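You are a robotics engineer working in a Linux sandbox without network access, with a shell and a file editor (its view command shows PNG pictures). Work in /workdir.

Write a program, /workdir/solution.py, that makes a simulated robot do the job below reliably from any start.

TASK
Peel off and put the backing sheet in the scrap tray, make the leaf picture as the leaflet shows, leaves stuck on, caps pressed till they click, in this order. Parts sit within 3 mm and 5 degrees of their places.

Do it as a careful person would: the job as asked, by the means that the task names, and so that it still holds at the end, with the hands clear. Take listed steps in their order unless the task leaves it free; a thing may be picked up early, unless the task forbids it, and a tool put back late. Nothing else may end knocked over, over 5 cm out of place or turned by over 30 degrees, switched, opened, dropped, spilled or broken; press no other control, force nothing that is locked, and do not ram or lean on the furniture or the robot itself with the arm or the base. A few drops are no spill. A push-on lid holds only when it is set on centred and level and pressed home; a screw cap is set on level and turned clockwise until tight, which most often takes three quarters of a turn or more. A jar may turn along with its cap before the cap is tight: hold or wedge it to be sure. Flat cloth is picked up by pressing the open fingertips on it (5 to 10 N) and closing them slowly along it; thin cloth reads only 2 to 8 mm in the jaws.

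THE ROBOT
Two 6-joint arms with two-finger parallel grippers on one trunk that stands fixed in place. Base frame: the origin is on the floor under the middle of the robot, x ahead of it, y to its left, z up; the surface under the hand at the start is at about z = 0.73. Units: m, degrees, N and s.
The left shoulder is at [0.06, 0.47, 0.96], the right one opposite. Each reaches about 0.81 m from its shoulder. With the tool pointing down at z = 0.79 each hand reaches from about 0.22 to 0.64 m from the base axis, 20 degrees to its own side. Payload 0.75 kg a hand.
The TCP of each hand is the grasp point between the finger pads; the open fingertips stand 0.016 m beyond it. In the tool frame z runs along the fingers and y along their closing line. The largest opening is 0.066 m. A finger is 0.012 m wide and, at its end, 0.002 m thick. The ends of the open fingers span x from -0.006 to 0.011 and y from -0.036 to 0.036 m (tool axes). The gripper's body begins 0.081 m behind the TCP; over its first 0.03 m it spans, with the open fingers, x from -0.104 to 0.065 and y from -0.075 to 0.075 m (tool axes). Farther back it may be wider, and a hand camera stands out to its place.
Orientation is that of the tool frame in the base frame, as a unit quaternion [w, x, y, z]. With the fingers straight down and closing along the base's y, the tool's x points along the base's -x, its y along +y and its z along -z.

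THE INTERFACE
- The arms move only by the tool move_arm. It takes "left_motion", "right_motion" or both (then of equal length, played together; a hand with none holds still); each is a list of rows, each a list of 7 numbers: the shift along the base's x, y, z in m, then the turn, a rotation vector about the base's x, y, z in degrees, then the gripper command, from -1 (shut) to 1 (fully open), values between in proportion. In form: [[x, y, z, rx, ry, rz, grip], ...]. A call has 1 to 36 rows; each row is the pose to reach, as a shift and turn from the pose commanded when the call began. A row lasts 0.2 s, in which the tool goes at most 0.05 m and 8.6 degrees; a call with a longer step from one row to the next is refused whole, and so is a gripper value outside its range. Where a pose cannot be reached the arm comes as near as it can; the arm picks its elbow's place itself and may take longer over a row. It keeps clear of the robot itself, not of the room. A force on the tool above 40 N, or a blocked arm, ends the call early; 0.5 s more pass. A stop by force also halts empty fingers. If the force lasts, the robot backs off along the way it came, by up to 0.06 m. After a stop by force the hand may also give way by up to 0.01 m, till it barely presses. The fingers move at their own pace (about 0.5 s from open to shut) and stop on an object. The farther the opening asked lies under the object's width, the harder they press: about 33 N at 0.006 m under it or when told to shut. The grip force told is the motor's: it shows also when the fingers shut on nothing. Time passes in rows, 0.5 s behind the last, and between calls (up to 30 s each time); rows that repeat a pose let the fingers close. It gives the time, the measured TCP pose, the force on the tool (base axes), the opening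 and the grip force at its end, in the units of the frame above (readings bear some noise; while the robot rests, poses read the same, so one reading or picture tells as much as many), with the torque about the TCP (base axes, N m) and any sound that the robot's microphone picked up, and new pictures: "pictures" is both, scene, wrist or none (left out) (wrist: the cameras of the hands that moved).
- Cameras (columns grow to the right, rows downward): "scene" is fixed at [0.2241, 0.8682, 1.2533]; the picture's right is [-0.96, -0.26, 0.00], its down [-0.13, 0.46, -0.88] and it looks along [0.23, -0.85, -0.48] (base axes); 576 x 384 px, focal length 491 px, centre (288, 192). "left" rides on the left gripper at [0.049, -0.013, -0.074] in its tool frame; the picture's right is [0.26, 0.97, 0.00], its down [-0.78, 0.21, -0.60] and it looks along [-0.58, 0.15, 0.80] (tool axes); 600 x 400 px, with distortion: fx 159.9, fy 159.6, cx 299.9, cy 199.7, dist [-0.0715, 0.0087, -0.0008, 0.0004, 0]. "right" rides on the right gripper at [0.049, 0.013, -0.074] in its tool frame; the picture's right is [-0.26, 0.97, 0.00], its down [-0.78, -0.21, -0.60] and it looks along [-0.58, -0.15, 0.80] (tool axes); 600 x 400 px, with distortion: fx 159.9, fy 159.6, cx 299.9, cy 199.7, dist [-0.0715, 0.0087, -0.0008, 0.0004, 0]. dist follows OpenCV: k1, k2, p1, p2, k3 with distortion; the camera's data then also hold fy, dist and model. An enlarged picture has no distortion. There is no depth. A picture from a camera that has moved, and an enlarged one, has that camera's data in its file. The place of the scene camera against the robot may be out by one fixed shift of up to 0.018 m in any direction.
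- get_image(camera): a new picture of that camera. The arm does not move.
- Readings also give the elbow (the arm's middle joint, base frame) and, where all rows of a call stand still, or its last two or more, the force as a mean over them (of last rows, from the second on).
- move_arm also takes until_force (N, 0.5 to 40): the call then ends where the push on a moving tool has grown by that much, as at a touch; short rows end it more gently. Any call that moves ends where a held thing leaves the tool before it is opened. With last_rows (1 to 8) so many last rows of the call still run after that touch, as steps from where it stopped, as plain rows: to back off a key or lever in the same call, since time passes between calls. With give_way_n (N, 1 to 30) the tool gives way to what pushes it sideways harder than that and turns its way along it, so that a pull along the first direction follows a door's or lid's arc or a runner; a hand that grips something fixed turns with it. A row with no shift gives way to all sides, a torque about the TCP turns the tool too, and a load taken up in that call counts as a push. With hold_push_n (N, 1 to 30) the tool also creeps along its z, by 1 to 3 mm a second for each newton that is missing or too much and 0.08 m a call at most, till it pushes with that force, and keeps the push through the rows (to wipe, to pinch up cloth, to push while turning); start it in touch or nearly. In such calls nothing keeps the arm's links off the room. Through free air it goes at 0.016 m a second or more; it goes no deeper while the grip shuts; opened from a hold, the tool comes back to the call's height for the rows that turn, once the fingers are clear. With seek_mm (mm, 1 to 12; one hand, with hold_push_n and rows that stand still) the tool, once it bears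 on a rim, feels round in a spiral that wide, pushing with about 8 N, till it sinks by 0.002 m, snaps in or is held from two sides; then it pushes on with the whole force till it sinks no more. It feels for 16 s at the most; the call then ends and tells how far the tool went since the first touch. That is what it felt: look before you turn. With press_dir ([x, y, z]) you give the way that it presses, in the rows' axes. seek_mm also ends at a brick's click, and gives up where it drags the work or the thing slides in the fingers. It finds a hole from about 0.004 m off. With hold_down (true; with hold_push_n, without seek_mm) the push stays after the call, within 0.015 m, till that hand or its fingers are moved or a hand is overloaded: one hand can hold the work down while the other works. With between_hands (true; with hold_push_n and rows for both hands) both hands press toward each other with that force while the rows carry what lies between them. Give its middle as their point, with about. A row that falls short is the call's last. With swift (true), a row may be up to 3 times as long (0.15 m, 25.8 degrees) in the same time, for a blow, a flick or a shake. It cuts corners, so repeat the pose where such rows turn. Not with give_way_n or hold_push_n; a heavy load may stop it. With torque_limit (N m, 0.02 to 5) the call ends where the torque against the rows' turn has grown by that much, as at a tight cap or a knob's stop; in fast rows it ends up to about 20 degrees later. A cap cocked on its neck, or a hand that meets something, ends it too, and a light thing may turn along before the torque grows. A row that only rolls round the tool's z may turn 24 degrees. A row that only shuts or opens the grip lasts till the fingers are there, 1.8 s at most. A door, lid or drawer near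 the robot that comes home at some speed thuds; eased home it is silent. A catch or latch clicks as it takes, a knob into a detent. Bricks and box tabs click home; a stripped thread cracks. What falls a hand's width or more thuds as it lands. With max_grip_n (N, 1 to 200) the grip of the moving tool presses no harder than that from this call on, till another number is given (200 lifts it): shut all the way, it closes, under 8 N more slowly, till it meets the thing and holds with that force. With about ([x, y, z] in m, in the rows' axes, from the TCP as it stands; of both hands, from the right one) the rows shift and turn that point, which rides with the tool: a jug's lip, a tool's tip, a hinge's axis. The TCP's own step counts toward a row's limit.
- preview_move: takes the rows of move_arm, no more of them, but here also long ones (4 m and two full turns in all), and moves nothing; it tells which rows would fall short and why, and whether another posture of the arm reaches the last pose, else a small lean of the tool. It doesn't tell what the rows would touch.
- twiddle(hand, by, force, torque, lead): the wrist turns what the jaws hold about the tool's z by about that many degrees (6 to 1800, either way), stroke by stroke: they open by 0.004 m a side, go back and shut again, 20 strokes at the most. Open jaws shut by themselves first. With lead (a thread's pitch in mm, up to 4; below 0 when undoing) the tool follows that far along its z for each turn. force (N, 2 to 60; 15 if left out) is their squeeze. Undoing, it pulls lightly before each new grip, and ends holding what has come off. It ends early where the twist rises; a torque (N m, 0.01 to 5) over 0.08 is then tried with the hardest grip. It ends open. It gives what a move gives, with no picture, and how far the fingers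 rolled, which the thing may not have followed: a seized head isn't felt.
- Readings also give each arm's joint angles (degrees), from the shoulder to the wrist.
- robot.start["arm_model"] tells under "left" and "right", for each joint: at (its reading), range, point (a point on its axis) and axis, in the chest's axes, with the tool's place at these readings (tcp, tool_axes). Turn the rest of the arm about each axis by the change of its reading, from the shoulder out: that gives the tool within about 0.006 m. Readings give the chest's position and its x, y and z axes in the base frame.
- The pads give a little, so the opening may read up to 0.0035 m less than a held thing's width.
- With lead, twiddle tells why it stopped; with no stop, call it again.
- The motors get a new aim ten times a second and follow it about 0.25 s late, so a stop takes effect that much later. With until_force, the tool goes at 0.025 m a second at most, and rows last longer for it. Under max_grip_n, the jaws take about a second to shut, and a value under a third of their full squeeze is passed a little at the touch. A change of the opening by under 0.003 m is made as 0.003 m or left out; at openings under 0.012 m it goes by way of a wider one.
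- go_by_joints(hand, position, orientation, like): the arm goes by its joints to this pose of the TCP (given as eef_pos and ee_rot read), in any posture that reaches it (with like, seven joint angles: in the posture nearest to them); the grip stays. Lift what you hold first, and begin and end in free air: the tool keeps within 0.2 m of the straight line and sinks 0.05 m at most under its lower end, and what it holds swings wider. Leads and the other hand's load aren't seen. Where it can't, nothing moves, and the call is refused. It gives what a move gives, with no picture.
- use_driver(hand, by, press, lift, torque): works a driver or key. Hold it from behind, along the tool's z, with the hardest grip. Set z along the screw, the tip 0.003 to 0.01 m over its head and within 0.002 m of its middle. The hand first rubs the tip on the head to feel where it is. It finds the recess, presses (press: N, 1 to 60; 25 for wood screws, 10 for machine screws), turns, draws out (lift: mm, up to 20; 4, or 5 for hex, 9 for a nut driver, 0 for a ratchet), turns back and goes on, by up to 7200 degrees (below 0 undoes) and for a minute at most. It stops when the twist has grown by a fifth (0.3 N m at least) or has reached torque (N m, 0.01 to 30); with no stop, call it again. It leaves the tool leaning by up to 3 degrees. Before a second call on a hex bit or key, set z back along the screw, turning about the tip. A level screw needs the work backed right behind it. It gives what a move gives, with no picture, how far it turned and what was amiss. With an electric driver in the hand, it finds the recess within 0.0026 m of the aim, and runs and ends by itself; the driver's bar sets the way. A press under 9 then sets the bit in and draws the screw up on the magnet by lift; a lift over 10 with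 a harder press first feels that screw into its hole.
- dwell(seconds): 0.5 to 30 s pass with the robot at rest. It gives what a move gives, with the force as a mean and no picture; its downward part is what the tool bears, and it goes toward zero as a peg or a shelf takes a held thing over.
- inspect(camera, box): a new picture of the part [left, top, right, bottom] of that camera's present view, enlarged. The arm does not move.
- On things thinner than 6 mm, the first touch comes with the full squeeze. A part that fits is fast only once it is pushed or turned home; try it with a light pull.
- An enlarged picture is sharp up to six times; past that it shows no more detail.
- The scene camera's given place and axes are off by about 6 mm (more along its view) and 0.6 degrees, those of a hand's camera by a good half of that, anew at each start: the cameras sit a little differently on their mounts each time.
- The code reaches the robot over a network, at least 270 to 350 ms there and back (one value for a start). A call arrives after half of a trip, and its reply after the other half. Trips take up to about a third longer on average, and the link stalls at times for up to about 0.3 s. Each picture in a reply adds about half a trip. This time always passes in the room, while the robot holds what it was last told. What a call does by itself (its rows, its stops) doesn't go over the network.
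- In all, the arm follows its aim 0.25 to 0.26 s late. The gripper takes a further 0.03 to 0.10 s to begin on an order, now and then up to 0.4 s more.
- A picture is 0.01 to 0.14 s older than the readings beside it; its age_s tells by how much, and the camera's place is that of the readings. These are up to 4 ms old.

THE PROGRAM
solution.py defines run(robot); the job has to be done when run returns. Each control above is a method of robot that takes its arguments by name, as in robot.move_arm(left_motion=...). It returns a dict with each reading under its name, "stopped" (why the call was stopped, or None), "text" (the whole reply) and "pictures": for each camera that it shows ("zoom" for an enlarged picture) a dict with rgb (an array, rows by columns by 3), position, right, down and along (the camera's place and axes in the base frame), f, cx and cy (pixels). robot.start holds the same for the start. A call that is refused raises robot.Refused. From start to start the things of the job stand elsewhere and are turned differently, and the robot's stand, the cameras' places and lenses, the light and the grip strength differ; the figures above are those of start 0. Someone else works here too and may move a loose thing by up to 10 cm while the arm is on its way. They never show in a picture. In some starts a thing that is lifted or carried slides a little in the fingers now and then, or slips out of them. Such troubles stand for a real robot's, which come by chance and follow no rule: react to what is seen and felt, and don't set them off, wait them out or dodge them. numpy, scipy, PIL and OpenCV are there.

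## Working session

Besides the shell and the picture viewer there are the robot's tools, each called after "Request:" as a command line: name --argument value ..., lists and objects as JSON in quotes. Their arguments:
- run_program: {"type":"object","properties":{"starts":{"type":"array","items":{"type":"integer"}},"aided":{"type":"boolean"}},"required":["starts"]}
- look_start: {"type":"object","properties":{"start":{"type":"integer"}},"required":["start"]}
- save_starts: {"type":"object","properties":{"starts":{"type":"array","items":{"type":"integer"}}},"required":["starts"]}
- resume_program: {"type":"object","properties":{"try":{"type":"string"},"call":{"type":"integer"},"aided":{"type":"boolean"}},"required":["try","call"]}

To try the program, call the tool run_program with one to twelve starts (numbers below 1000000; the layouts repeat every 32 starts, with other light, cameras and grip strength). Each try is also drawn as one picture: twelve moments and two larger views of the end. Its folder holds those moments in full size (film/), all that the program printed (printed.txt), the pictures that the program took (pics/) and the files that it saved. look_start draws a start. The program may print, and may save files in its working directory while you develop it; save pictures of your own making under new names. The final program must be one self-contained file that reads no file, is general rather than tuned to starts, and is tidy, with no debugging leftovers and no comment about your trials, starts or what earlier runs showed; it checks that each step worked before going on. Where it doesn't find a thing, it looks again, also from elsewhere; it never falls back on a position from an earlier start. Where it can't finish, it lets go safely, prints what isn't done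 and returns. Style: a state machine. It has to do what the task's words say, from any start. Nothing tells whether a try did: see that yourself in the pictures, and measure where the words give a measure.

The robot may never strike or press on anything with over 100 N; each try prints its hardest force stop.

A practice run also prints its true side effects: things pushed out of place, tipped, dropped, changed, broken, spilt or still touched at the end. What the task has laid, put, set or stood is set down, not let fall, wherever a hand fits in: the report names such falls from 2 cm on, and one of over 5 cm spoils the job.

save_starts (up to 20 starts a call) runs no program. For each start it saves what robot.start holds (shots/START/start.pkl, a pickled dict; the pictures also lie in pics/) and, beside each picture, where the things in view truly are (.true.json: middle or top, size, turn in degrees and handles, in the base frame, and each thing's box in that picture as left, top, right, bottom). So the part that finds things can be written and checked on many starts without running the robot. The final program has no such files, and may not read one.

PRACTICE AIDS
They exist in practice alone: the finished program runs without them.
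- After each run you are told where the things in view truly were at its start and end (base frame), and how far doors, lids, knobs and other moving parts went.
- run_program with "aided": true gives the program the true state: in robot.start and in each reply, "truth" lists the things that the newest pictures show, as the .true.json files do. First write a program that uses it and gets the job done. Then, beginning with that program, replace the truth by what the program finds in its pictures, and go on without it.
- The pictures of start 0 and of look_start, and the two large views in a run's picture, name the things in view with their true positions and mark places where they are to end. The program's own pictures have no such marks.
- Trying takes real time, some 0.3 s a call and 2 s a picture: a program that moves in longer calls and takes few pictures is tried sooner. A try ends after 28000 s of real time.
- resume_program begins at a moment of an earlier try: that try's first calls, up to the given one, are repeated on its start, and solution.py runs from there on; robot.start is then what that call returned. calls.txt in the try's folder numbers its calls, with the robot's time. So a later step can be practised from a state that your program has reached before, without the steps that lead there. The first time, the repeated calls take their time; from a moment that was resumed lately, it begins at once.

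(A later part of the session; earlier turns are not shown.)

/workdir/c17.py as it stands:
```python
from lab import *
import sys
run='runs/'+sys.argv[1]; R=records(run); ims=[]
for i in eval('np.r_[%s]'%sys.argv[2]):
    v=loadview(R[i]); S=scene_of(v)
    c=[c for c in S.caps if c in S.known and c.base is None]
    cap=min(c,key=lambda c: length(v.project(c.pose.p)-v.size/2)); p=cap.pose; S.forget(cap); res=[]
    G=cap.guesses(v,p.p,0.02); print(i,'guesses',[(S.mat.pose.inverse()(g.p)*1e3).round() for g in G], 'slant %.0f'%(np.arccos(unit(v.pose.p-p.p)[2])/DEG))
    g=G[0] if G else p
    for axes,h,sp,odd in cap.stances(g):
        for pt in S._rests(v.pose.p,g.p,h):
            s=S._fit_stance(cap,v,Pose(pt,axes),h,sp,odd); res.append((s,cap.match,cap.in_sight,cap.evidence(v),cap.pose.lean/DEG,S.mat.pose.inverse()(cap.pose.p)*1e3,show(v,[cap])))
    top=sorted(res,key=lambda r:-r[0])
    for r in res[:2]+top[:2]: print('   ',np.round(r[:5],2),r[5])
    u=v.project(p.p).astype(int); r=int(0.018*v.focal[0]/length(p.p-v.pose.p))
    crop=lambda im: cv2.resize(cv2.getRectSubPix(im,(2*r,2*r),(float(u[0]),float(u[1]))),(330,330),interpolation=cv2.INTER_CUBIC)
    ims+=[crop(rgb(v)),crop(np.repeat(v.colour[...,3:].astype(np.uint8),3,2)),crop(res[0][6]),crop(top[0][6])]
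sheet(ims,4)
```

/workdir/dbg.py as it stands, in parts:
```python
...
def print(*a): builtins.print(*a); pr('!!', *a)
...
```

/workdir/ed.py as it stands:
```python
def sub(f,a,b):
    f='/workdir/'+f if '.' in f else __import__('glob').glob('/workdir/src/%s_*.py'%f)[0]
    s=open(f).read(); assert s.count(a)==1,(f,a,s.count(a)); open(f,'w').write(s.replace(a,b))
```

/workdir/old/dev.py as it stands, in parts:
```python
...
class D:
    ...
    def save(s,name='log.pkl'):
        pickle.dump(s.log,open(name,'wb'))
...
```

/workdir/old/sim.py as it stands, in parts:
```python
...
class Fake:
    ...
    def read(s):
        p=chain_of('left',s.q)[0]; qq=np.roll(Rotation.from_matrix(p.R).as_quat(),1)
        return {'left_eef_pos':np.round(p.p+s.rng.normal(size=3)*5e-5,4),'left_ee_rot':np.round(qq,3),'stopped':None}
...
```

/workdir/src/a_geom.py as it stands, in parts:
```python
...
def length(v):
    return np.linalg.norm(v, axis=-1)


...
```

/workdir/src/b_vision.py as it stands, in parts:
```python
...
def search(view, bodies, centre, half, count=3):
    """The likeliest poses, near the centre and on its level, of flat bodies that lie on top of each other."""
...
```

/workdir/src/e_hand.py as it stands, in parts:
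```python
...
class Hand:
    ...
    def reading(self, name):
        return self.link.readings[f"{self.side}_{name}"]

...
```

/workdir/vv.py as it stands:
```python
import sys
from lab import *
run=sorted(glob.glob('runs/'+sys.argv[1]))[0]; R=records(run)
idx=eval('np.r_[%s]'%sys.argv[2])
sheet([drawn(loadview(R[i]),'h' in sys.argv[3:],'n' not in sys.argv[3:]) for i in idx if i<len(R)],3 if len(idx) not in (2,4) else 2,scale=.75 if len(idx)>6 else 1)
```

```bash
cd /workdir; grep -v -E "nofind" runs/045_start125/out.txt | cut -c1-190 | sed -n '/^PRESS_CAP c586/,/picked/p'; sed -n 586,612p runs/045_start125/calls.txt | tr '\n' ';'; echo; grep -v -E "nofind" runs/045_start96/out.txt | cut -c1-190 | grep -B14 -m1 "Setback: the left";  grep -v -E "nofind" runs/045_start100/out.txt | cut -c1-190 | grep -B14 -m1 "Setback: the left hand"; python c17.py 042_start58 124; cp /tmp/m.png /tmp/m1.png; python c17.py 040_start28 102;  cp /tmp/m.png /tmp/m2.png;python c17.py 042_start34 183; cp /tmp/m.png /tmp/m3.png; python c17.py 045_start125 168,170; python -c "
from PIL import Image; import numpy as np
Image.fromarray(np.vstack([np.array(Image.open('/tmp/%s.png'%n)) for n in ('m1','m2','m3','m')])).resize((990,1237)).save('/tmp/m.png')"
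```

```text
PRESS_CAP c586 t787.2 
  REACH_FOR c586 t787.2 cap right cost 0.54 tilt -30>-30 head 0>0 to [-162. -198.    5.] y0 l0
      look 168 r [-0.7  1.   0.4  0.   0.1 -0.5] cap0.69/69 scr0.49/28 
    find cap 0.81/48 [-244. -150.   -4.] y0 l0 0.6s
      look 170 r [-0.1  0.4  0.1  0.1  0.  -0.1] cap0.61/75 
   REPLY 609 822.5 ['stopped in row 1 (right hand): the force on the tool passed its limit at 40 N (the readings are from after the stop); the commanded pose is now the measured one']
!! Setback: the right arm was stopped: stopped in row 1 (right hand): the force on the tool passed its limit at 40 N (the readings are from after the stop); the commanded pose is now the mea
  BACK_OFF c609 t822.5 
PRESS_CAP c610 t824.8 
  REACH_FOR c610 t824.8 cap right cost 0.52 tilt -30>-30 head 0>0 to [-162. -198.    5.] y0 l0
      look 172 r [ 0.4  0.8  1.3  0.2  0.1 -0.3] scr0.48/27 fra0.00/26 cap0.63/69 
    find cap 0.75/48 [-245. -150.   -4.] y0 l0 0.7s
      look 174 r [ 0.  -0.1 -0.4  0.1  0.  -0. ] cap0.62/72 
      SLOW settle
        start [ 0.3  0.7 -2.5  0.1  0.1 -0.1] joints [ 47.6  35.9 109.2  25.5  59.7  29.9]
        nudge miss [ 0.1  0.5 -2.5 -0.1  0.1 -0.1] want [ 0. 10.  0.  3. -6. -1.] got [-1. -0.  1.  2. -1. -2.] sag [ 1. -1. -1.  0. -3.  1.] F [-0.4, -2.4, 12.9]
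        nudge miss [ 0.1  0.3 -2.5 -0.1  0.1  0. ] want [ 0. 10.  0.  3. -5.  0.] got [ 0.  0. -0.  0. -0.  1.] sag [ 1.  0. -1.  1. -4.  1.] F [-1.5, -5.2, 15.6]
        nudge miss [-0.   0.3 -2.4 -0.2  0.1  0.1] want [ 2. 10.  0.  0. -6.  0.] got [-0. -0.  1.  1. -1. -1.] sag [ 1.  1. -1.  0. -6.  1.] F [-1.0, -5.0, 16.4]
        nudge miss [-0.   0.3 -2.4 -0.2  0.1  0.1] want [ 2.  9.  0.  0. -5.  0.] got [0. 0. 0. 0. 0. 0.] sag [ 2.  2. -1.  0. -7.  1.] F [-2.5, -6.2, 18.2]
        nudge miss [-0.   0.1 -2.4 -0.1  0.1  0.2] want [ 2.  9.  0.  0. -5.  0.] got [-0. -0.  0.  0. -0.  1.] sag [ 2.  3. -1.  0. -8.  1.] F [-4.2, -6.7, 20.6]
        nudge miss [-0.1  0.1 -2.4 -0.1  0.1  0.2] want [ 2. 10.  0.  0. -5.  0.] got [-0.  0. -0. -0.  0. -0.] sag [  2.   5.  -1.   0. -10.   1.] F [-3.6, -7.5, 23.8]
        nudge miss [-0.   0.  -2.5 -0.1 -0.   0.3] want [ 2. 10.  0.  0. -5.  0.] got [-0.  0. -0.  1.  1.  1.] sag [  3.   5.  -1.  -0. -12.   1.] F [-4.3, -9.0, 27.3]
        nudge miss [-0.   0.  -2.5 -0.1 -0.   0.3] want [ 1. 10.  0.  0. -5. -2.] got [0. 0. 0. 0. 0. 0.] sag [  3.   7.  -1.  -0. -13.   0.] F [-6.3, -10.8, 28.3]
        nudge miss [-0.1 -0.1 -2.5 -0.1 -0.   0.3] want [ 1. 10.  0.  0. -5. -2.] got [-0.  0. -0. -0.  0.  0.] sag [  3.   8.  -1.  -0. -14.  -1.] F [-5.2, -10.6, 31.7]
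        nudge miss [-0.1 -0.1 -2.5 -0.1 -0.   0.3] want [ 1. 10.  0.  0. -5. -2.] got [0. 0. 0. 0. 0. 0.] sag [  3.   9.  -1.  -0. -16.  -1.] F [-5.8, -12.2, 33.8]
        nudge miss [-0.1 -0.1 -2.5 -0.1 -0.   0.3] want [ 1. 10.  0.  0. -5. -2.] got [0. 0. 0. 0. 0. 0.] sag [  4.  10.  -1.  -0. -17.  -2.] F [-4.7, -8.9, 34.9]
        nudge miss [-0.1 -0.1 -2.5 -0.1 -0.   0.4] want [ 1. 10.  0.  0. -5. -2.] got [-0. -0.  0.  0. -0.  1.] sag [  4.  11.  -1.  -0. -18.  -2.] F [-3.3, -10.3, 37.4]
      look 176 r [-0.6  0.2 -0.2 -0.   0.1  0.1] cap0.54/77 
      SLOW settle
        start [ 0.4 -0.4 -2.3 -0.1 -0.1  0.3] joints [ 47.5  35.9 109.2  25.9  59.6  29.8]
        nudge miss [ 0.3 -0.3 -2.2  0.2  0.2  0.1] want [  5.   0.   0. -10.  -8.   3.] got [ 2. -1. -1. -5. -1.  5.] sag [ 1. -2. -1. -2. -3. -0.] F [-1.1, -3.0, 7.6]
        nudge miss [ 0.2 -0.4 -2.3  0.2  0.2  0.1] want [ 0.  9.  0.  0. -4. -2.] got [-0. -0. -0. -0.  0.  0.] sag [ 1. -1. -1. -2. -5. -1.] F [2.8, -0.5, 16.4]
        nudge miss [ 0.2 -0.4 -2.3  0.2  0.2  0.1] want [ 0. 10.  0.  0. -4. -2.] got [0. 0. 0. 0. 0. 0.] sag [ 1.  0. -1. -2. -6. -1.] F [2.8, -0.8, 15.8]
        nudge miss [ 0.2 -0.5 -2.3  0.1  0.2  0.1] want [ 0. 10.  0.  0. -4. -2.] got [-0. -0.  1.  1. -1. -1.] sag [ 2.  1. -1. -2. -7. -1.] F [-0.2, -2.9, 18.1]
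        nudge miss [ 0.1 -0.7 -2.4  0.1  0.2  0.1] want [ 0. 10.  0.  0. -4. -1.] got [ 0.  0. -1. -0.  0.  0.] sag [ 2.  3. -1. -2. -8. -2.] F [-0.8, -3.4, 21.0]
        nudge miss [ 0.1 -0.7 -2.4 -0.1 -0.   0.3] want [-4. 11.  0.  4.  0. -3.] got [-2.  1.  0.  3.  1. -3.] sag [ 1.  4. -1. -2. -8. -2.] F [-5.5, -6.2, 19.7]
        nudge miss [ 0.2 -0.7 -2.3 -0.1 -0.1  0.3] want [-1. 10.  0.  0. -4. -2.] got [-0.  1. -1.  0.  1. -1.] sag [ 1.  5. -0. -2. -9. -2.] F [-4.1, -7.2, 23.1]
        nudge miss [ 0.2 -0.7 -2.3 -0.1 -0.1  0.3] want [ 0. 10.  0. -2. -4. -1.] got [0. 0. 0. 0. 0. 0.] sag [  1.   6.  -0.  -3. -10.  -3.] F [-2.1, -5.1, 25.1]
        nudge miss [ 0.2 -0.7 -2.3 -0.1 -0.1  0.3] want [ 0. 10.  0. -2. -4. -1.] got [0. 0. 0. 0. 0. 0.] sag [  1.   7.  -0.  -3. -11.  -3.] F [-0.4, -4.3, 26.9]
        nudge miss [ 0.1 -0.7 -2.3 -0.1 -0.1  0.3] want [ 0. 10.  0. -2. -4. -1.] got [-0.  0. -0. -0.  0. -0.] sag [  1.   8.  -0.  -3. -12.  -3.] F [-2.5, -6.2, 28.6]
        nudge miss [ 0.1 -0.7 -2.3 -0.1 -0.1  0.3] want [ 0. 10.  0.  0. -4. -2.] got [0. 0. 0. 0. 0. 0.] sag [  1.   9.  -0.  -3. -13.  -4.] F [-0.8, -5.0, 31.0]
        nudge miss [ 0.1 -0.8 -2.3 -0.1 -0.1  0.3] want [ 0. 10.  0.  0. -4. -2.] got [ 0.  0. -0.  0.  0.  0.] sag [  1.  10.  -0.  -3. -14.  -4.] F [-2.4, -5.4, 31.5]
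    picked gap 0.014 [-1.7 -0.   1.5  0.2 -0.1 -0.3]
586 787.7 s inspect;587 794.4 s move_arm;588 795.7 s move_arm;589 799.8 s move_arm;590 801.0 s move_arm;591 802.1 s move_arm;592 802.6 s inspect;593 805.0 s move_arm;594 806.1 s move_arm;595 807.1 s move_arm;596 807.7 s inspect;597 809.6 s move_arm;598 810.7 s move_arm;599 811.9 s move_arm;600 812.9 s move_arm;601 814.0 s move_arm;602 815.0 s move_arm;603 816.1 s move_arm;604 817.1 s move_arm;605 818.2 s move_arm;606 819.2 s move_arm;607 820.3 s move_arm;608 821.4 s move_arm;609 822.5 s move_arm;610 824.8 s move_arm;611 827.6 s move_arm;612 828.7 s move_arm;
      SLOW settle
        start [-0.3 -0.3 -0.1  1.1  1.9  0. ] joints [-31.9  49.3  69.3   0.2  36.5   1.8]
        nudge miss [ 1.2 -0.9 -1.6  0.8  1.2  0.1] want [ 0. 11. -9. -2. 10.  1.] got [ 1. -1. -5. -4. 13.  4.] sag [ -2.  -5. -11.  17.   3. -15.] F [-10.0, 6.5, 1.7]
        nudge miss [-0.3 -0.3 -3.2  0.9  1.4  0. ] want [  0.  14. -10.  -1.   5.  -1.] got [ 0.  0. -3.  1.  1. -2.] sag [ -2.  -4. -12.  16.   4. -14.] F [-12.8, 7.4, 1.9]
        nudge miss [-0.6 -0.2 -1.5  0.9  1.3  0.1] want [ 0. 14. -8. -3.  5.  1.] got [ 0.  3. -3. -1.  1.  2.] sag [ -2.  -3. -13.  16.   5. -14.] F [-12.5, 6.9, 2.9]
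        nudge miss [-1.  -0.5 -0.7  0.6  1.   0.1] want [-1. 11. -7. -0.  6. -1.] got [ 0.  3. -6.  0.  6. -0.] sag [ -2.  -3. -13.  16.   4. -15.] F [-8.5, 5.2, 1.8]
        nudge miss [-0.1  0.5 -0.2  0.7  0.8  0.1] want [ 0.  9.  0. -5.  2.  1.] got [-1.  1. -0. -2.  1.  0.] sag [ -2.  -3. -12.  15.   5. -14.] F [1.9, -1.6, 1.7]
        nudge miss [ 0.7 -1.6  0.8  0.4  0.4 -0.2] want [ 0.  0.  0.  2.  2. -1.] got [ 1.  0.  0.  2.  4. -3.] sag [ -2.  -3. -13.  15.   4. -14.] F [3.0, -2.2, -0.9]
        nudge miss [-0.  -1.5  0.3  0.4  0.7 -0.3] want [-2.  0.  0. -0. -5.  0.] got [-0. -0.  0.  3. -2. -3.] sag [ -2.  -3. -13.  14.   3. -12.] F [1.0, 1.2, -0.9]
        nudge miss [ 0.5 -0.6  0.1  0.7  0.6 -0.2] want [ 0.  0.  0. -6. -3.  4.] got [ 0. -0.  1. -5. -1.  4.] sag [ -2.  -3. -13.  13.   2. -12.] F [-5.3, 3.6, -1.3]
        nudge miss [-0.4  0.8 -0.6  0.8  0.9  0.3] want [-1.  0.  0.  2. -3.  1.] got [-0.  0. -1. -2. -3.  6.] sag [ -2.  -3. -12.  15.   3. -14.] F [7.2, -4.4, -0.8]
        nudge miss [ 0.3 -0.5  0.9  0.6  1.   0.2] want [ 0.  0.  0.  3.  3. -2.] got [-0. -1.  4.  4. -3. -3.] sag [ -2.  -3. -14.  14.   5. -14.] F [9.6, -6.1, -1.5]
        nudge miss [ 0.8 -1.   1.4  0.5  0.6  0.3] want [ 0.  9. -7. -2.  6.  0.] got [ 1.  1. -2. -2.  4.  3.] sag [ -2.  -3. -15.  14.   5. -15.] F [-8.8, 4.2, 0.6]
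        nudge miss [-0.5  1.4 -2.9  0.9  0.6  0.1] want [ 0.  0. -6. -3.  2.  0.] got [-0. -1. -7. -4.  6. -0.] sag [ -2.  -2. -13.  15.   3. -15.] F [-7.1, 4.1, -1.5]
!! Setback: the left hand doesn't get where it should
      SLOW settle
        start [-5.6 -5.   0.9 -0.1 -0.  -0.5] joints [-44.9  52.5  65.1  13.1  51.2 -56.3]
        nudge miss [-5.6 -4.8  0.8 -0.1 -0.  -0.5] want [-8.  0.  0.  0.  3. -2.] got [-0.  0. -1. -0.  0. -0.] sag [-12.  -0.  -0. -14.  -3.  10.] F [-4.7, 9.2, 3.3]
        nudge miss [ 3.6  3.9  0.9 -0.  -0.3  0.5] want [-8.  0.  0.  0.  3. -2.] got [-11.  -0.  -0.  -3.   1.   1.] sag [-10.  -0.  -0. -13.  -3.   9.] F [-4.4, 6.6, 1.9]
        nudge miss [ 3.6  4.   0.8 -0.  -0.3  0.5] want [ 5.  0.  0.  4.  0. -3.] got [-0.  0. -0. -0.  0. -0.] sag [ -9.  -0.   0. -12.  -3.   9.] F [-4.7, 7.0, 2.4]
        nudge miss [ 3.9  4.   0.8 -0.1 -0.3  0.5] want [ 5.  0.  0.  4.  0. -2.] got [-1.  0. -0.  1.  1. -1.] sag [ -7.  -0.   0. -12.  -3.   8.] F [-8.2, 9.6, 1.9]
        nudge miss [ 3.9  4.1  0.8 -0.1 -0.3  0.5] want [ 5.  0.  0.  4.  0. -2.] got [-0.  0. -0. -0.  0. -0.] sag [ -5.  -1.   0. -11.  -3.   7.] F [-9.3, 10.3, 3.1]
        nudge miss [ 3.8  4.2  0.9 -0.1 -0.3  0.5] want [ 5.  0.  0.  3.  0. -2.] got [ 0.  0. -1. -0.  0.  0.] sag [ -4.  -1.   1. -10.  -3.   7.] F [-9.5, 11.6, 2.9]
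        nudge miss [ 3.7  4.2  0.9 -0.1 -0.3  0.5] want [6. 0. 0. 0. 0. 0.] got [ 0.  0. -0. -0.  0.  0.] sag [ -2.  -1.   1. -10.  -3.   7.] F [-2.9, 2.3, 2.2]
        nudge miss [ 3.7  4.3  1.   0.  -0.4  0.4] want [6. 0. 0. 0. 0. 0.] got [ 0.  0. -0. -2. -0.  0.] sag [-0. -1.  1. -9. -3.  7.] F [-6.8, 6.6, 2.9]
        nudge miss [ 2.4  4.   0.4  0.1 -0.1  0.2] want [ 5.  0.  0.  4.  0. -2.] got [ 0.  0. -1.  3. -1. -3.] sag [ 1. -1.  1. -9. -3.  7.] F [3.2, -3.4, 1.3]
        nudge miss [ 2.4  3.9  0.5  0.1 -0.1  0.2] want [5. 0. 0. 0. 3. 2.] got [ 0. -0.  0.  0. -0.  0.] sag [ 3. -1.  1. -9. -2.  8.] F [4.7, -4.8, 1.4]
        nudge miss [ 2.4  3.9  0.6  0.1 -0.1  0.2] want [5. 0. 0. 0. 3. 2.] got [ 0.  0. -0.  0. -0. -0.] sag [ 4. -1.  1. -9. -2.  9.] F [3.3, -4.0, 2.3]
        nudge miss [ 2.3  3.9  0.6  0.1 -0.1  0.2] want [5. 0. 0. 0. 3. 2.] got [ 0.  0. -0. -0.  0.  0.] sag [ 6. -1.  1. -9. -1. 10.] F [0.9, -2.3, 1.3]
!! Setback: the left hand doesn't get where it should
124 guesses [array([-234., -282.,    2.])] slant 8
    [ 0.38  0.68 31.    0.    0.  ] [-231.3 -281.8   -4. ]
    [ 0.51  0.67 30.    0.    0.  ] [-231.71 -280.16    5.  ]
    [ 0.51  0.67 30.    0.    0.  ] [-231.71 -280.16    5.  ]
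    [ 0.38  0.68 31.    0.    0.  ] [-231.3 -281.8   -4. ]
102 guesses [array([-257.,  -87.,    2.])] slant 3
    [ 0.55  0.65 35.   -0.08  0.  ] [-254.33  -84.78   -4.  ]
    [  0.57   0.51  35.     0.17 180.  ] [-254.22  -84.96   -4.  ]
    [  0.57   0.51  35.     0.17 180.  ] [-254.22  -84.96   -4.  ]
    [ 0.55  0.65 35.   -0.08  0.  ] [-254.33  -84.78   -4.  ]
183 guesses [array([-136.,   62.,    2.])] slant 40
    [-0.45  0.    0.   -0.25  0.  ] [-137.72   64.43    5.  ]
    [ 0.18  0.29 38.   -0.04  0.  ] [-147.43   80.01   32.  ]
    [ 0.18  0.29 38.   -0.04  0.  ] [-147.43   80.01   32.  ]
    [ 0.03  0.18 39.    0.   90.  ] [-150.12   82.19   33.5 ]
168 guesses [array([-244., -150.,    2.])] slant 4
    [ 0.8  0.8 48.   0.   0. ] [-244.39 -149.7    -4.  ]
    [  0.48   0.83  48.    -0.33 180.  ] [-244.39 -149.54   -4.  ]
    [ 0.8  0.8 48.   0.   0. ] [-244.39 -149.7    -4.  ]
    [  0.48   0.83  48.    -0.33 180.  ] [-244.39 -149.54   -4.  ]
170 guesses [array([-244., -150.,    2.])] slant 6
    [ 0.79  0.79 48.    0.    0.  ] [-244.48 -149.84   -4.  ]
    [  0.47   0.83  48.    -0.32 180.  ] [-244.41 -149.64   -4.  ]
    [ 0.79  0.79 48.    0.    0.  ] [-244.48 -149.84   -4.  ]
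    [  0.47   0.83  48.    -0.32 180.  ] [-244.41 -149.64   -4.  ]
```

View /tmp/m.png

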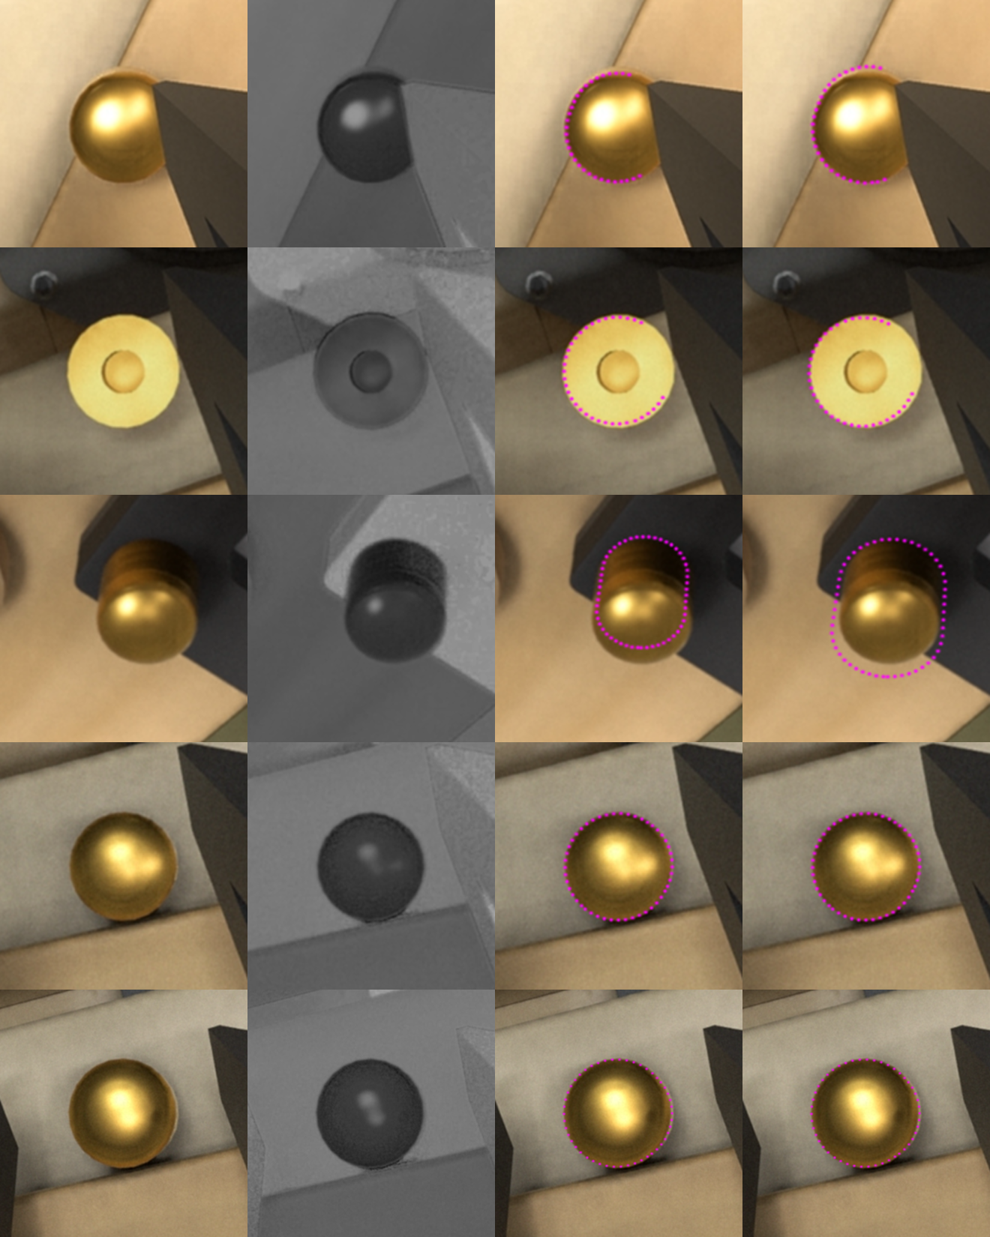

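```bash
cd /workdir; python - <<'E'
from ed import sub
sub('e','''        """Steps a point of the tool to the goal, within these tolerances; gives up early if it bears on something."""
        weights, sag = np.array([across, across, height, angle, angle, angle]), self.sag
        for count in range(12):
            if length(self.miss(goal, point) / weights) < 1:
                return
            if count > 2 and self.miss(goal, point)[2] < -0.0045:
                break
''','''        """Steps a point of the tool to the goal, within tolerances that widen if it takes long.

        It ends early if the tool bears on something."""
        weights, sag = np.array([across, across, height, angle, angle, angle]), self.sag
        for count in range(12):
            miss = self.miss(goal, point)
            if length(miss / weights) < max(1, 0.4 + 0.12 * count):
                return
            if count > 2 and (miss[2] < -0.0045 or (miss[2] < 0 and self.reading("contact_force")[2] > 21)):
                break
''')
sub('d','return 0.7 * (hole.match - 0.45) * min(hole.in_sight / 12, 1)','return (hole.match - 0.45) * min(hole.in_sight / 12, 1)')
E
grep -v -E "nofind|nudge" runs/045_start91/out.txt | cut -c1-170 | grep -B14 -A12 -E "Setback: the green leaf doesn"; echo; grep -v -E "nofind|nudge" runs/045_start102/out.txt | cut -c1-170 | grep -B8 -A8 -E "Setback: the fingers missed"; grep -h "Setback" runs/04[45]*/out.txt | cut -c1-90 | sort | uniq -c | sort -rn; grep -h -o "F \[.*\]" runs/04[45]*/out.txt | tr -d 'F[],' | awk '{print int($3/3)*3}' | sort -n | uniq -c
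```

```text
      look 42 l [-0.1  0.3  0.2  0.1  0.1 -0. ] mat0.98/58 pan0.93/85 fra0.69/201 red0.68/188 
    placed red leaf 0.22 [ 0.2 -0.6 -0.1]
LAY_LEAF c143 t203.0 
  REACH_FOR c143 t203.0 green leaf left cost 0.49 tilt 24>24 head 10>-30 to [ 1. -6. 12.] y-25 l0
      look 44 l [ 0.7 -0.9  0.4 -0.5 -0.2  0.3] mat0.81/29 pan0.81/143 fra0.67/181 gre0.72/186 
    find green leaf 0.73/101 [-170.  135.   13.] y15 l0 0.3s
      look 46 l [-0.4  0.  -0.1 -0.2  0.1  0.2] pan0.79/94 pin0.75/33 fra0.71/204 gre0.63/183 
      look 48 l [-0.2 -0.4  0.  -0.1  0.  -0. ] pan0.75/68 pin0.82/33 fra0.64/176 gre0.57/173 
    picked gap 0.0448 [ 0.3  0.4 -0.1 -0.2 -0.3  0.4]
      look 50 l [-0.5  0.5 -0.4  0.4  0.1  0.1] mat0.97/82 pan0.85/72 pin0.56/16 fra0.79/73 red0.70/78 gre0.22/67 H[0. 0. 0. 0. 0. 0.]
      look 52 l [ 0.2 -0.5  0.1 -0.1 -0.1  0.1] mat0.95/55 pan0.66/89 pin0.61/29 fra0.80/56 red0.66/81 gre0.21/64 H[0. 0. 0. 0. 0. 0.]
      SLOW settle
        start [-0.3  0.3 -5.5  0.3  0.1 -0.2] joints [-49.2  55.5  59.2  15.1  42.6 -27.4]
      look 54 l [-0.1  0.6  0.5  0.1  0.   0. ] mat0.96/70 pan0.88/103 pin0.07/1 fra0.78/67 red0.71/82 gre0.22/190 
!! Setback: the green leaf doesn't show at its place
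  BACK_OFF c193 t263.6 
LAY_LEAF c194 t266.4 
      look 56 l [ 1.1  1.9  2.1 -0.1  0.1  0.3] mat0.90/193 pan0.72/224 fra0.66/546 scr0.81/164 bac0.61/139 red0.62/136 
    find green leaf 0.73/100 [ 11. -11.  12.] y-3 l0 2.1s
  REACH_FOR c198 t269.5 green leaf left cost 0.52 tilt 36>36 head -60>-82 to [ 1. -6. 12.] y-25 l0
      look 58 l [-2.7  0.6 -2.5  0.5  0.5 -0.4] mat0.94/150 pan0.73/143 ora0.47/29 scr0.45/62 red0.61/62 gre0.67/165 
    find green leaf 0.73/88 [ 11. -11.  12.] y-3 l0 0.2s
      look 60 l [-0.4  0.7 -1.4  0.2  0.1 -0. ] mat0.95/130 pan0.93/113 pin0.67/33 scr0.49/53 bac0.96/29 red0.71/41 gre0.66/154 
      look 62 l [-0.5  0.4 -0.3  0.   0.1  0. ] mat0.93/107 pan0.87/84 pin0.74/21 scr0.48/47 red0.61/41 gre0.58/148 
    picked gap 0.0521 [-0.4 -0.7  0.8  0.   0.1  0.1]
      look 64 l [-0.   0.6 -0.8  0.2 -0.  -0.2] mat0.94/63 pan0.87/79 pin0.42/6 pur0.48/52 scr0.58/78 red0.71/41 gre0.62/72 H[-0.2  0.6 -0.4  0.2  0.2  0.7]
      look 66 l [-0.2 -1.3 -0.5 -0.3 -0.2 -0.4] mat0.89/88 pan0.80/68 pin0.70/33 pur0.38/39 scr0.52/78 red0.69/40 gre0.66/73 H[-0.   1.  -0.5 -0.2  0.3  0.3]

      look 52 l [ 0.1 -0.1  0.2  0.  -0.1 -0. ] mat0.98/56 pan0.91/100 pin0.97/17 fra0.70/147 red0.63/180 
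    placed red leaf 0.42 [-1.2 -0.3 -0.2]
LAY_LEAF c169 t247.4 
  REACH_FOR c169 t247.4 green leaf left cost 0.53 tilt 24>24 head 15>-25 to [ 1. -6. 12.] y-26 l0
      look 54 l [-0.3 -1.8  0.1 -0.3  0.1 -0.3] mat0.79/29 pan0.77/129 fra0.70/183 gre0.70/186 cap0.73/41 
    find green leaf 0.74/101 [-170.  135.   13.] y15 l0 0.3s
      look 56 l [-0.  -0.4 -0.2 -0.1  0.1  0. ] pan0.80/86 pin0.77/30 fra0.70/193 cap0.72/42 gre0.67/183 
      look 58 l [-0.  -0.2  0.   0.  -0.1 -0.2] pan0.74/55 pin0.77/31 fra0.65/181 gre0.56/182 
!! Setback: the fingers missed the green leaf
  BACK_OFF c186 t271.4 
LAY_LEAF c188 t274.7 
      look 60 l [ 0.1  0.3  0.5  0.1  0.1 -0.1] mat0.91/51 pan0.90/144 fra0.75/433 pur0.67/29 cap0.71/34 cap0.62/37 scr0.71/27 red0.64/28 
    find green leaf 0.50/68 [-101.  165.    5.] y161 l0 2.8s
  REACH_FOR c192 t279.3 green leaf left cost 0.12 tilt 0>0 head 53>-50 to [-162.  264.    5.] y58 l0
      look 62 l [-0.   1.2 -0.9  0.   0.  -0.1] pan0.91/69 fra0.76/265 cap0.78/50 red0.67/58 gre0.56/133 
    find green leaf 0.55/72 [-101.  165.    5.] y161 l0 0.2s
      look 64 l [ 0.7 -1.4 -0.  -0.4 -0.2  0.1] pan0.88/44 pin0.42/14 fra0.73/274 cap0.69/37 red0.64/45 gre0.51/139 
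     15 !! Setback: the cap lies otherwise than it seemed
     12 !! Setback: the left camera doesn't make out the fingertips
      4 !! Setback: the left hand doesn't get where it should
      4 !! Setback: the left arm was stopped: stopped in row 1 (left hand): the held thing left th
      4 !! Setback: the cap isn't where it was
      2 !! Setback: the red leaf lies off its place
      2 !! Setback: the panel doesn't show where it was
      2 !! Setback: the left arm was stopped: stopped in row 4 (left hand): the held thing left th
      1 !! Setback: the right arm was stopped: stopped in row 4 (right hand): the held thing left 
      1 !! Setback: the right arm was stopped: stopped in row 1 (right hand): the force on the too
      1 !! Setback: the orange leaf lies off its place
      1 !! Setback: the left arm was stopped: stopped in row 7 (left hand): the held thing left th
      1 !! Setback: the left arm was stopped: stopped in row 3 (left hand): the held thing left th
      1 !! Setback: the green leaf lies off its place
      1 !! Setback: the green leaf doesn't show at its place
      1 !! Setback: the fingers missed the green leaf
     33 -6
     68 -3
    448 0
     83 3
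     32 6
     26 9
     19 12
     13 15
      8 18
      3 21
      2 24
      3 27
      3 30
      2 33
      1 36
```

```bash
cd /workdir; cat > c18.py <<'E'
import re,glob,sys,collections
rows=[]
for run in sum([sorted(glob.glob('runs/%s*'%p)) for p in sys.argv[1:]],[]):
    L=[l for l in open(run+'/out.txt').read().split('\n') if 'nudge' not in l and 'nofind' not in l]
    for i,l in enumerate(L):
        m=re.search(r'REACH_FOR \S+ \S+ (\w+) leaf (\w+) cost (\S+) tilt (\S+)>\S+ head (\S+)>',l)
        if not m: continue
        f=gap=None; looks=[]; res=''
        for k in L[i+1:i+40]:
            if 'REACH_FOR' in k or k.startswith('LAY'): break
            g=re.search(r'find \w+ leaf \S+ \[(.*)\] y(\S+)',k)
            if g and not f: f=g
            g=re.search(r'picked gap (\S+)',k)
            if g: gap=float(g.group(1))
            g=re.search(m.group(1)[:3]+r'([\d.]+)/\d+ H\[(.*)\]',k)
            if g: looks.append((float(g.group(1)),[float(x) for x in g.group(2).split()]))
            if 'Setback' in k: res=k[12:60]; break
        if not f: continue
        rel=(float(m.group(5))-float(f.group(2)))%180
        rows.append((m.group(1),round(rel/4)*4,gap,m.group(4),looks[:1],res,run[5:],m.group(2)))
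G=collections.defaultdict(list)
for r in rows: G[r[:2]].append(r)
for k in sorted(G):
    R=G[k]; gaps=[r[2]*1e3 for r in R if r[2]]; H=[abs(r[4][0][1][5]) for r in R if r[4]]
    print(k,len(R),'gap %.1f-%.1f'%(min(gaps),max(gaps)) if gaps else '','maxturn %.1f'%max(H) if H else '',sorted(set(r[3] for r in R)),[(r[6],r[3],r[2],r[5][-22:]) for r in R if r[5] or r[4] and r[4][0][0]<.4])
E
python c18.py 040 041 042 043 044 045; python vv.py 045_start102 56,58,60,62; cp /tmp/m.png /tmp/m1.png; python vv.py 045_start91 48,50; python -c "
from PIL import Image; import numpy as np
Image.fromarray(np.vstack([np.array(Image.open('/tmp/%s.png'%n)) for n in ('m1','m')])).save('/tmp/m.png')"
```

```text
('green', 0) 6 gap 52.1-52.4 maxturn 6.8 ['18', '24', '30', '36'] [('040_start6', '24', 0.0524, 'eaf lies off its place'), ('045_start102', '24', None, ' missed the green leaf')]
('green', 4) 2 gap 52.4-52.4 maxturn 1.8 ['24'] []
('green', 8) 1 gap 52.4-52.4 maxturn 0.3 ['24'] []
('green', 12) 1 gap 56.1-56.1 maxturn 0.0 ['0'] []
('green', 16) 1 gap 56.3-56.3 maxturn 0.1 ['12'] []
('green', 40) 1 gap 51.7-51.7 maxturn 0.1 ['36'] []
('green', 44) 2 gap 51.5-51.7 maxturn 0.1 ['18', '36'] []
('green', 56) 3 gap 54.2-54.3 maxturn 0.2 ['24', '30'] []
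('green', 60) 4 gap 54.3-54.4 maxturn 0.2 ['18', '30', '36'] [('042_start45', '36', 0.0543, 'eaf lies off its place')]
('green', 68) 3 gap 54.3-54.3 maxturn 0.5 ['18', '24'] []
('green', 72) 2 gap 52.4-54.5 maxturn 0.8 ['0', '24'] []
('green', 124) 2 gap 52.0-52.1 maxturn 1.1 ['24', '36'] []
('green', 128) 2 gap 52.2-52.4 maxturn 0.7 ['36', '6'] []
('green', 172) 1 gap 52.5-52.5 maxturn 0.4 ['18'] []
('green', 176) 18 gap 44.8-52.8 maxturn 8.3 ['18', '24', '30'] [('040_start4', '18', None, ' missed the green leaf'), ('044_start83', '24', 0.0524, 'stopped in row 1 (left'), ('044_start87', '30', 0.0524, 'stopped in row 1 (left'), ('045_start100', '24', 0.0526, 'eaf lies off its place'), ('045_start91', '24', 0.0448, "sn't show at its place")]
('green', 180) 1 gap 52.4-52.4 maxturn 1.2 ['24'] []
('orange', 0) 1 gap 54.9-54.9 maxturn 0.5 ['24'] []
('orange', 28) 1 gap 50.1-50.1 maxturn 0.3 ['6'] []
('orange', 32) 3 gap 50.1-50.5 maxturn 0.5 ['12', '6'] []
('orange', 56) 1 gap 52.0-52.0 maxturn 0.2 ['0'] []
('orange', 96) 1 gap 42.1-42.1 maxturn 0.1 ['-18'] []
('orange', 104) 2 gap 54.4-54.5 maxturn 0.2 ['0', '12'] []
('orange', 108) 7 gap 54.2-54.5 maxturn 0.6 ['0', '18'] [('045_start100', '18', 0.0545, 'stopped in row 1 (left')]
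('orange', 112) 5 gap 54.2-54.6 maxturn 0.9 ['0', '12', '24', '6'] []
('orange', 116) 4 gap 54.3-54.3 maxturn 0.4 ['0', '30'] [('044_start82', '30', 0.0543, 'stopped in row 3 (left'), ('044_start82', '0', 0.0543, "'t get where it should"), ('044_start82', '0', 0.0543, 'eaf lies off its place')]
('orange', 120) 12 gap 54.2-54.6 maxturn 0.8 ['24', '30', '36'] [('045_start106', '30', 0.0543, 'stopped in row 7 (left')]
('orange', 124) 3 gap 54.3-54.3 maxturn 0.3 ['24', '30'] []
('orange', 132) 1 gap 51.8-51.8 maxturn 0.4 ['30'] []
('orange', 136) 1 gap 51.4-51.4 maxturn 0.2 ['12'] []
('orange', 144) 2 gap 51.5-51.7 maxturn 0.3 ['24'] []
('orange', 160) 1 gap 56.3-56.3 maxturn 0.1 ['24'] []
('orange', 164) 2 gap 56.3-56.3 maxturn 0.1 ['18'] []
('orange', 176) 4 gap 46.0-54.8 maxturn 0.4 ['12', '18', '24'] []
('orange', 180) 1 gap 54.7-54.7 maxturn 1.0 ['36'] []
('purple', 0) 5 gap 48.6-49.0 maxturn 0.4 ['0', '12', '18'] []
('purple', 12) 1 gap 49.2-49.2 maxturn 0.3 ['6'] []
('purple', 24) 1 gap 49.0-49.0 maxturn 0.3 ['12'] []
('purple', 40) 1 gap 56.4-56.4 maxturn 0.0 ['0'] []
('purple', 56) 7 gap 56.8-57.1 maxturn 0.5 ['0', '12'] []
('purple', 60) 1 gap 57.1-57.1 maxturn 0.2 ['12'] []
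('purple', 80) 3 gap 55.0-55.2 maxturn 0.3 ['18', '6'] []
('purple', 84) 1 gap 55.2-55.2 maxturn 0.2 ['18'] []
('purple', 152) 1 gap 44.8-44.8 maxturn 0.3 ['12'] []
('purple', 156) 6 gap 44.6-44.8 maxturn 4.5 ['12', '24'] []
('purple', 160) 6 gap 44.6-44.9 maxturn 0.5 ['12', '24', '6'] []
('purple', 164) 1 gap 44.9-44.9 maxturn 0.3 ['12'] []
('purple', 176) 6 gap 48.6-48.9 maxturn 0.4 ['12', '18', '6'] []
('red', 0) 1 gap 48.6-48.6 maxturn 0.1 ['0'] []
('red', 20) 2 gap 44.1-44.7 maxturn 5.8 ['30', '36'] []
('red', 24) 4 gap 44.1-44.8 maxturn 1.7 ['30', '36'] [('045_start120', '30', 0.0441, ' stopped in row 4 (rig')]
('red', 48) 1 gap 48.3-48.3 maxturn 0.3 ['18'] []
('red', 52) 2 gap 48.3-48.5 maxturn 0.3 ['24'] []
('red', 96) 1 gap 55.2-55.2 maxturn 0.3 ['24'] []
('red', 100) 2 gap 55.1-55.2 maxturn 1.8 ['-8', '30'] []
('red', 120) 5 gap 56.9-57.2 maxturn 0.4 ['18', '24', '30'] [('044_start81', '24', 0.057, 'stopped in row 1 (left')]
('red', 124) 2 gap 56.8-57.1 maxturn 0.2 ['18', '24'] []
('red', 128) 2 gap 57.0-57.0 maxturn 0.2 ['24'] []
('red', 132) 6 gap 56.2-56.5 maxturn 0.3 ['12', '18', '6'] []
('red', 136) 10 gap 56.3-56.4 maxturn 0.5 ['12', '18', '6'] []
('red', 140) 3 gap 56.3-56.3 maxturn 0.2 ['12', '18'] [('045_start102', '18', 0.0563, 'eaf lies off its place')]
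('red', 144) 1 gap 53.3-53.3 maxturn 0.1 ['18'] []
('red', 160) 1 gap 49.3-49.3 maxturn 0.3 ['12'] [('044_start67', '12', 0.0493, 'eaf lies off its place')]
('red', 176) 2 gap 48.8-48.8 maxturn 0.4 ['0', '30'] []
```

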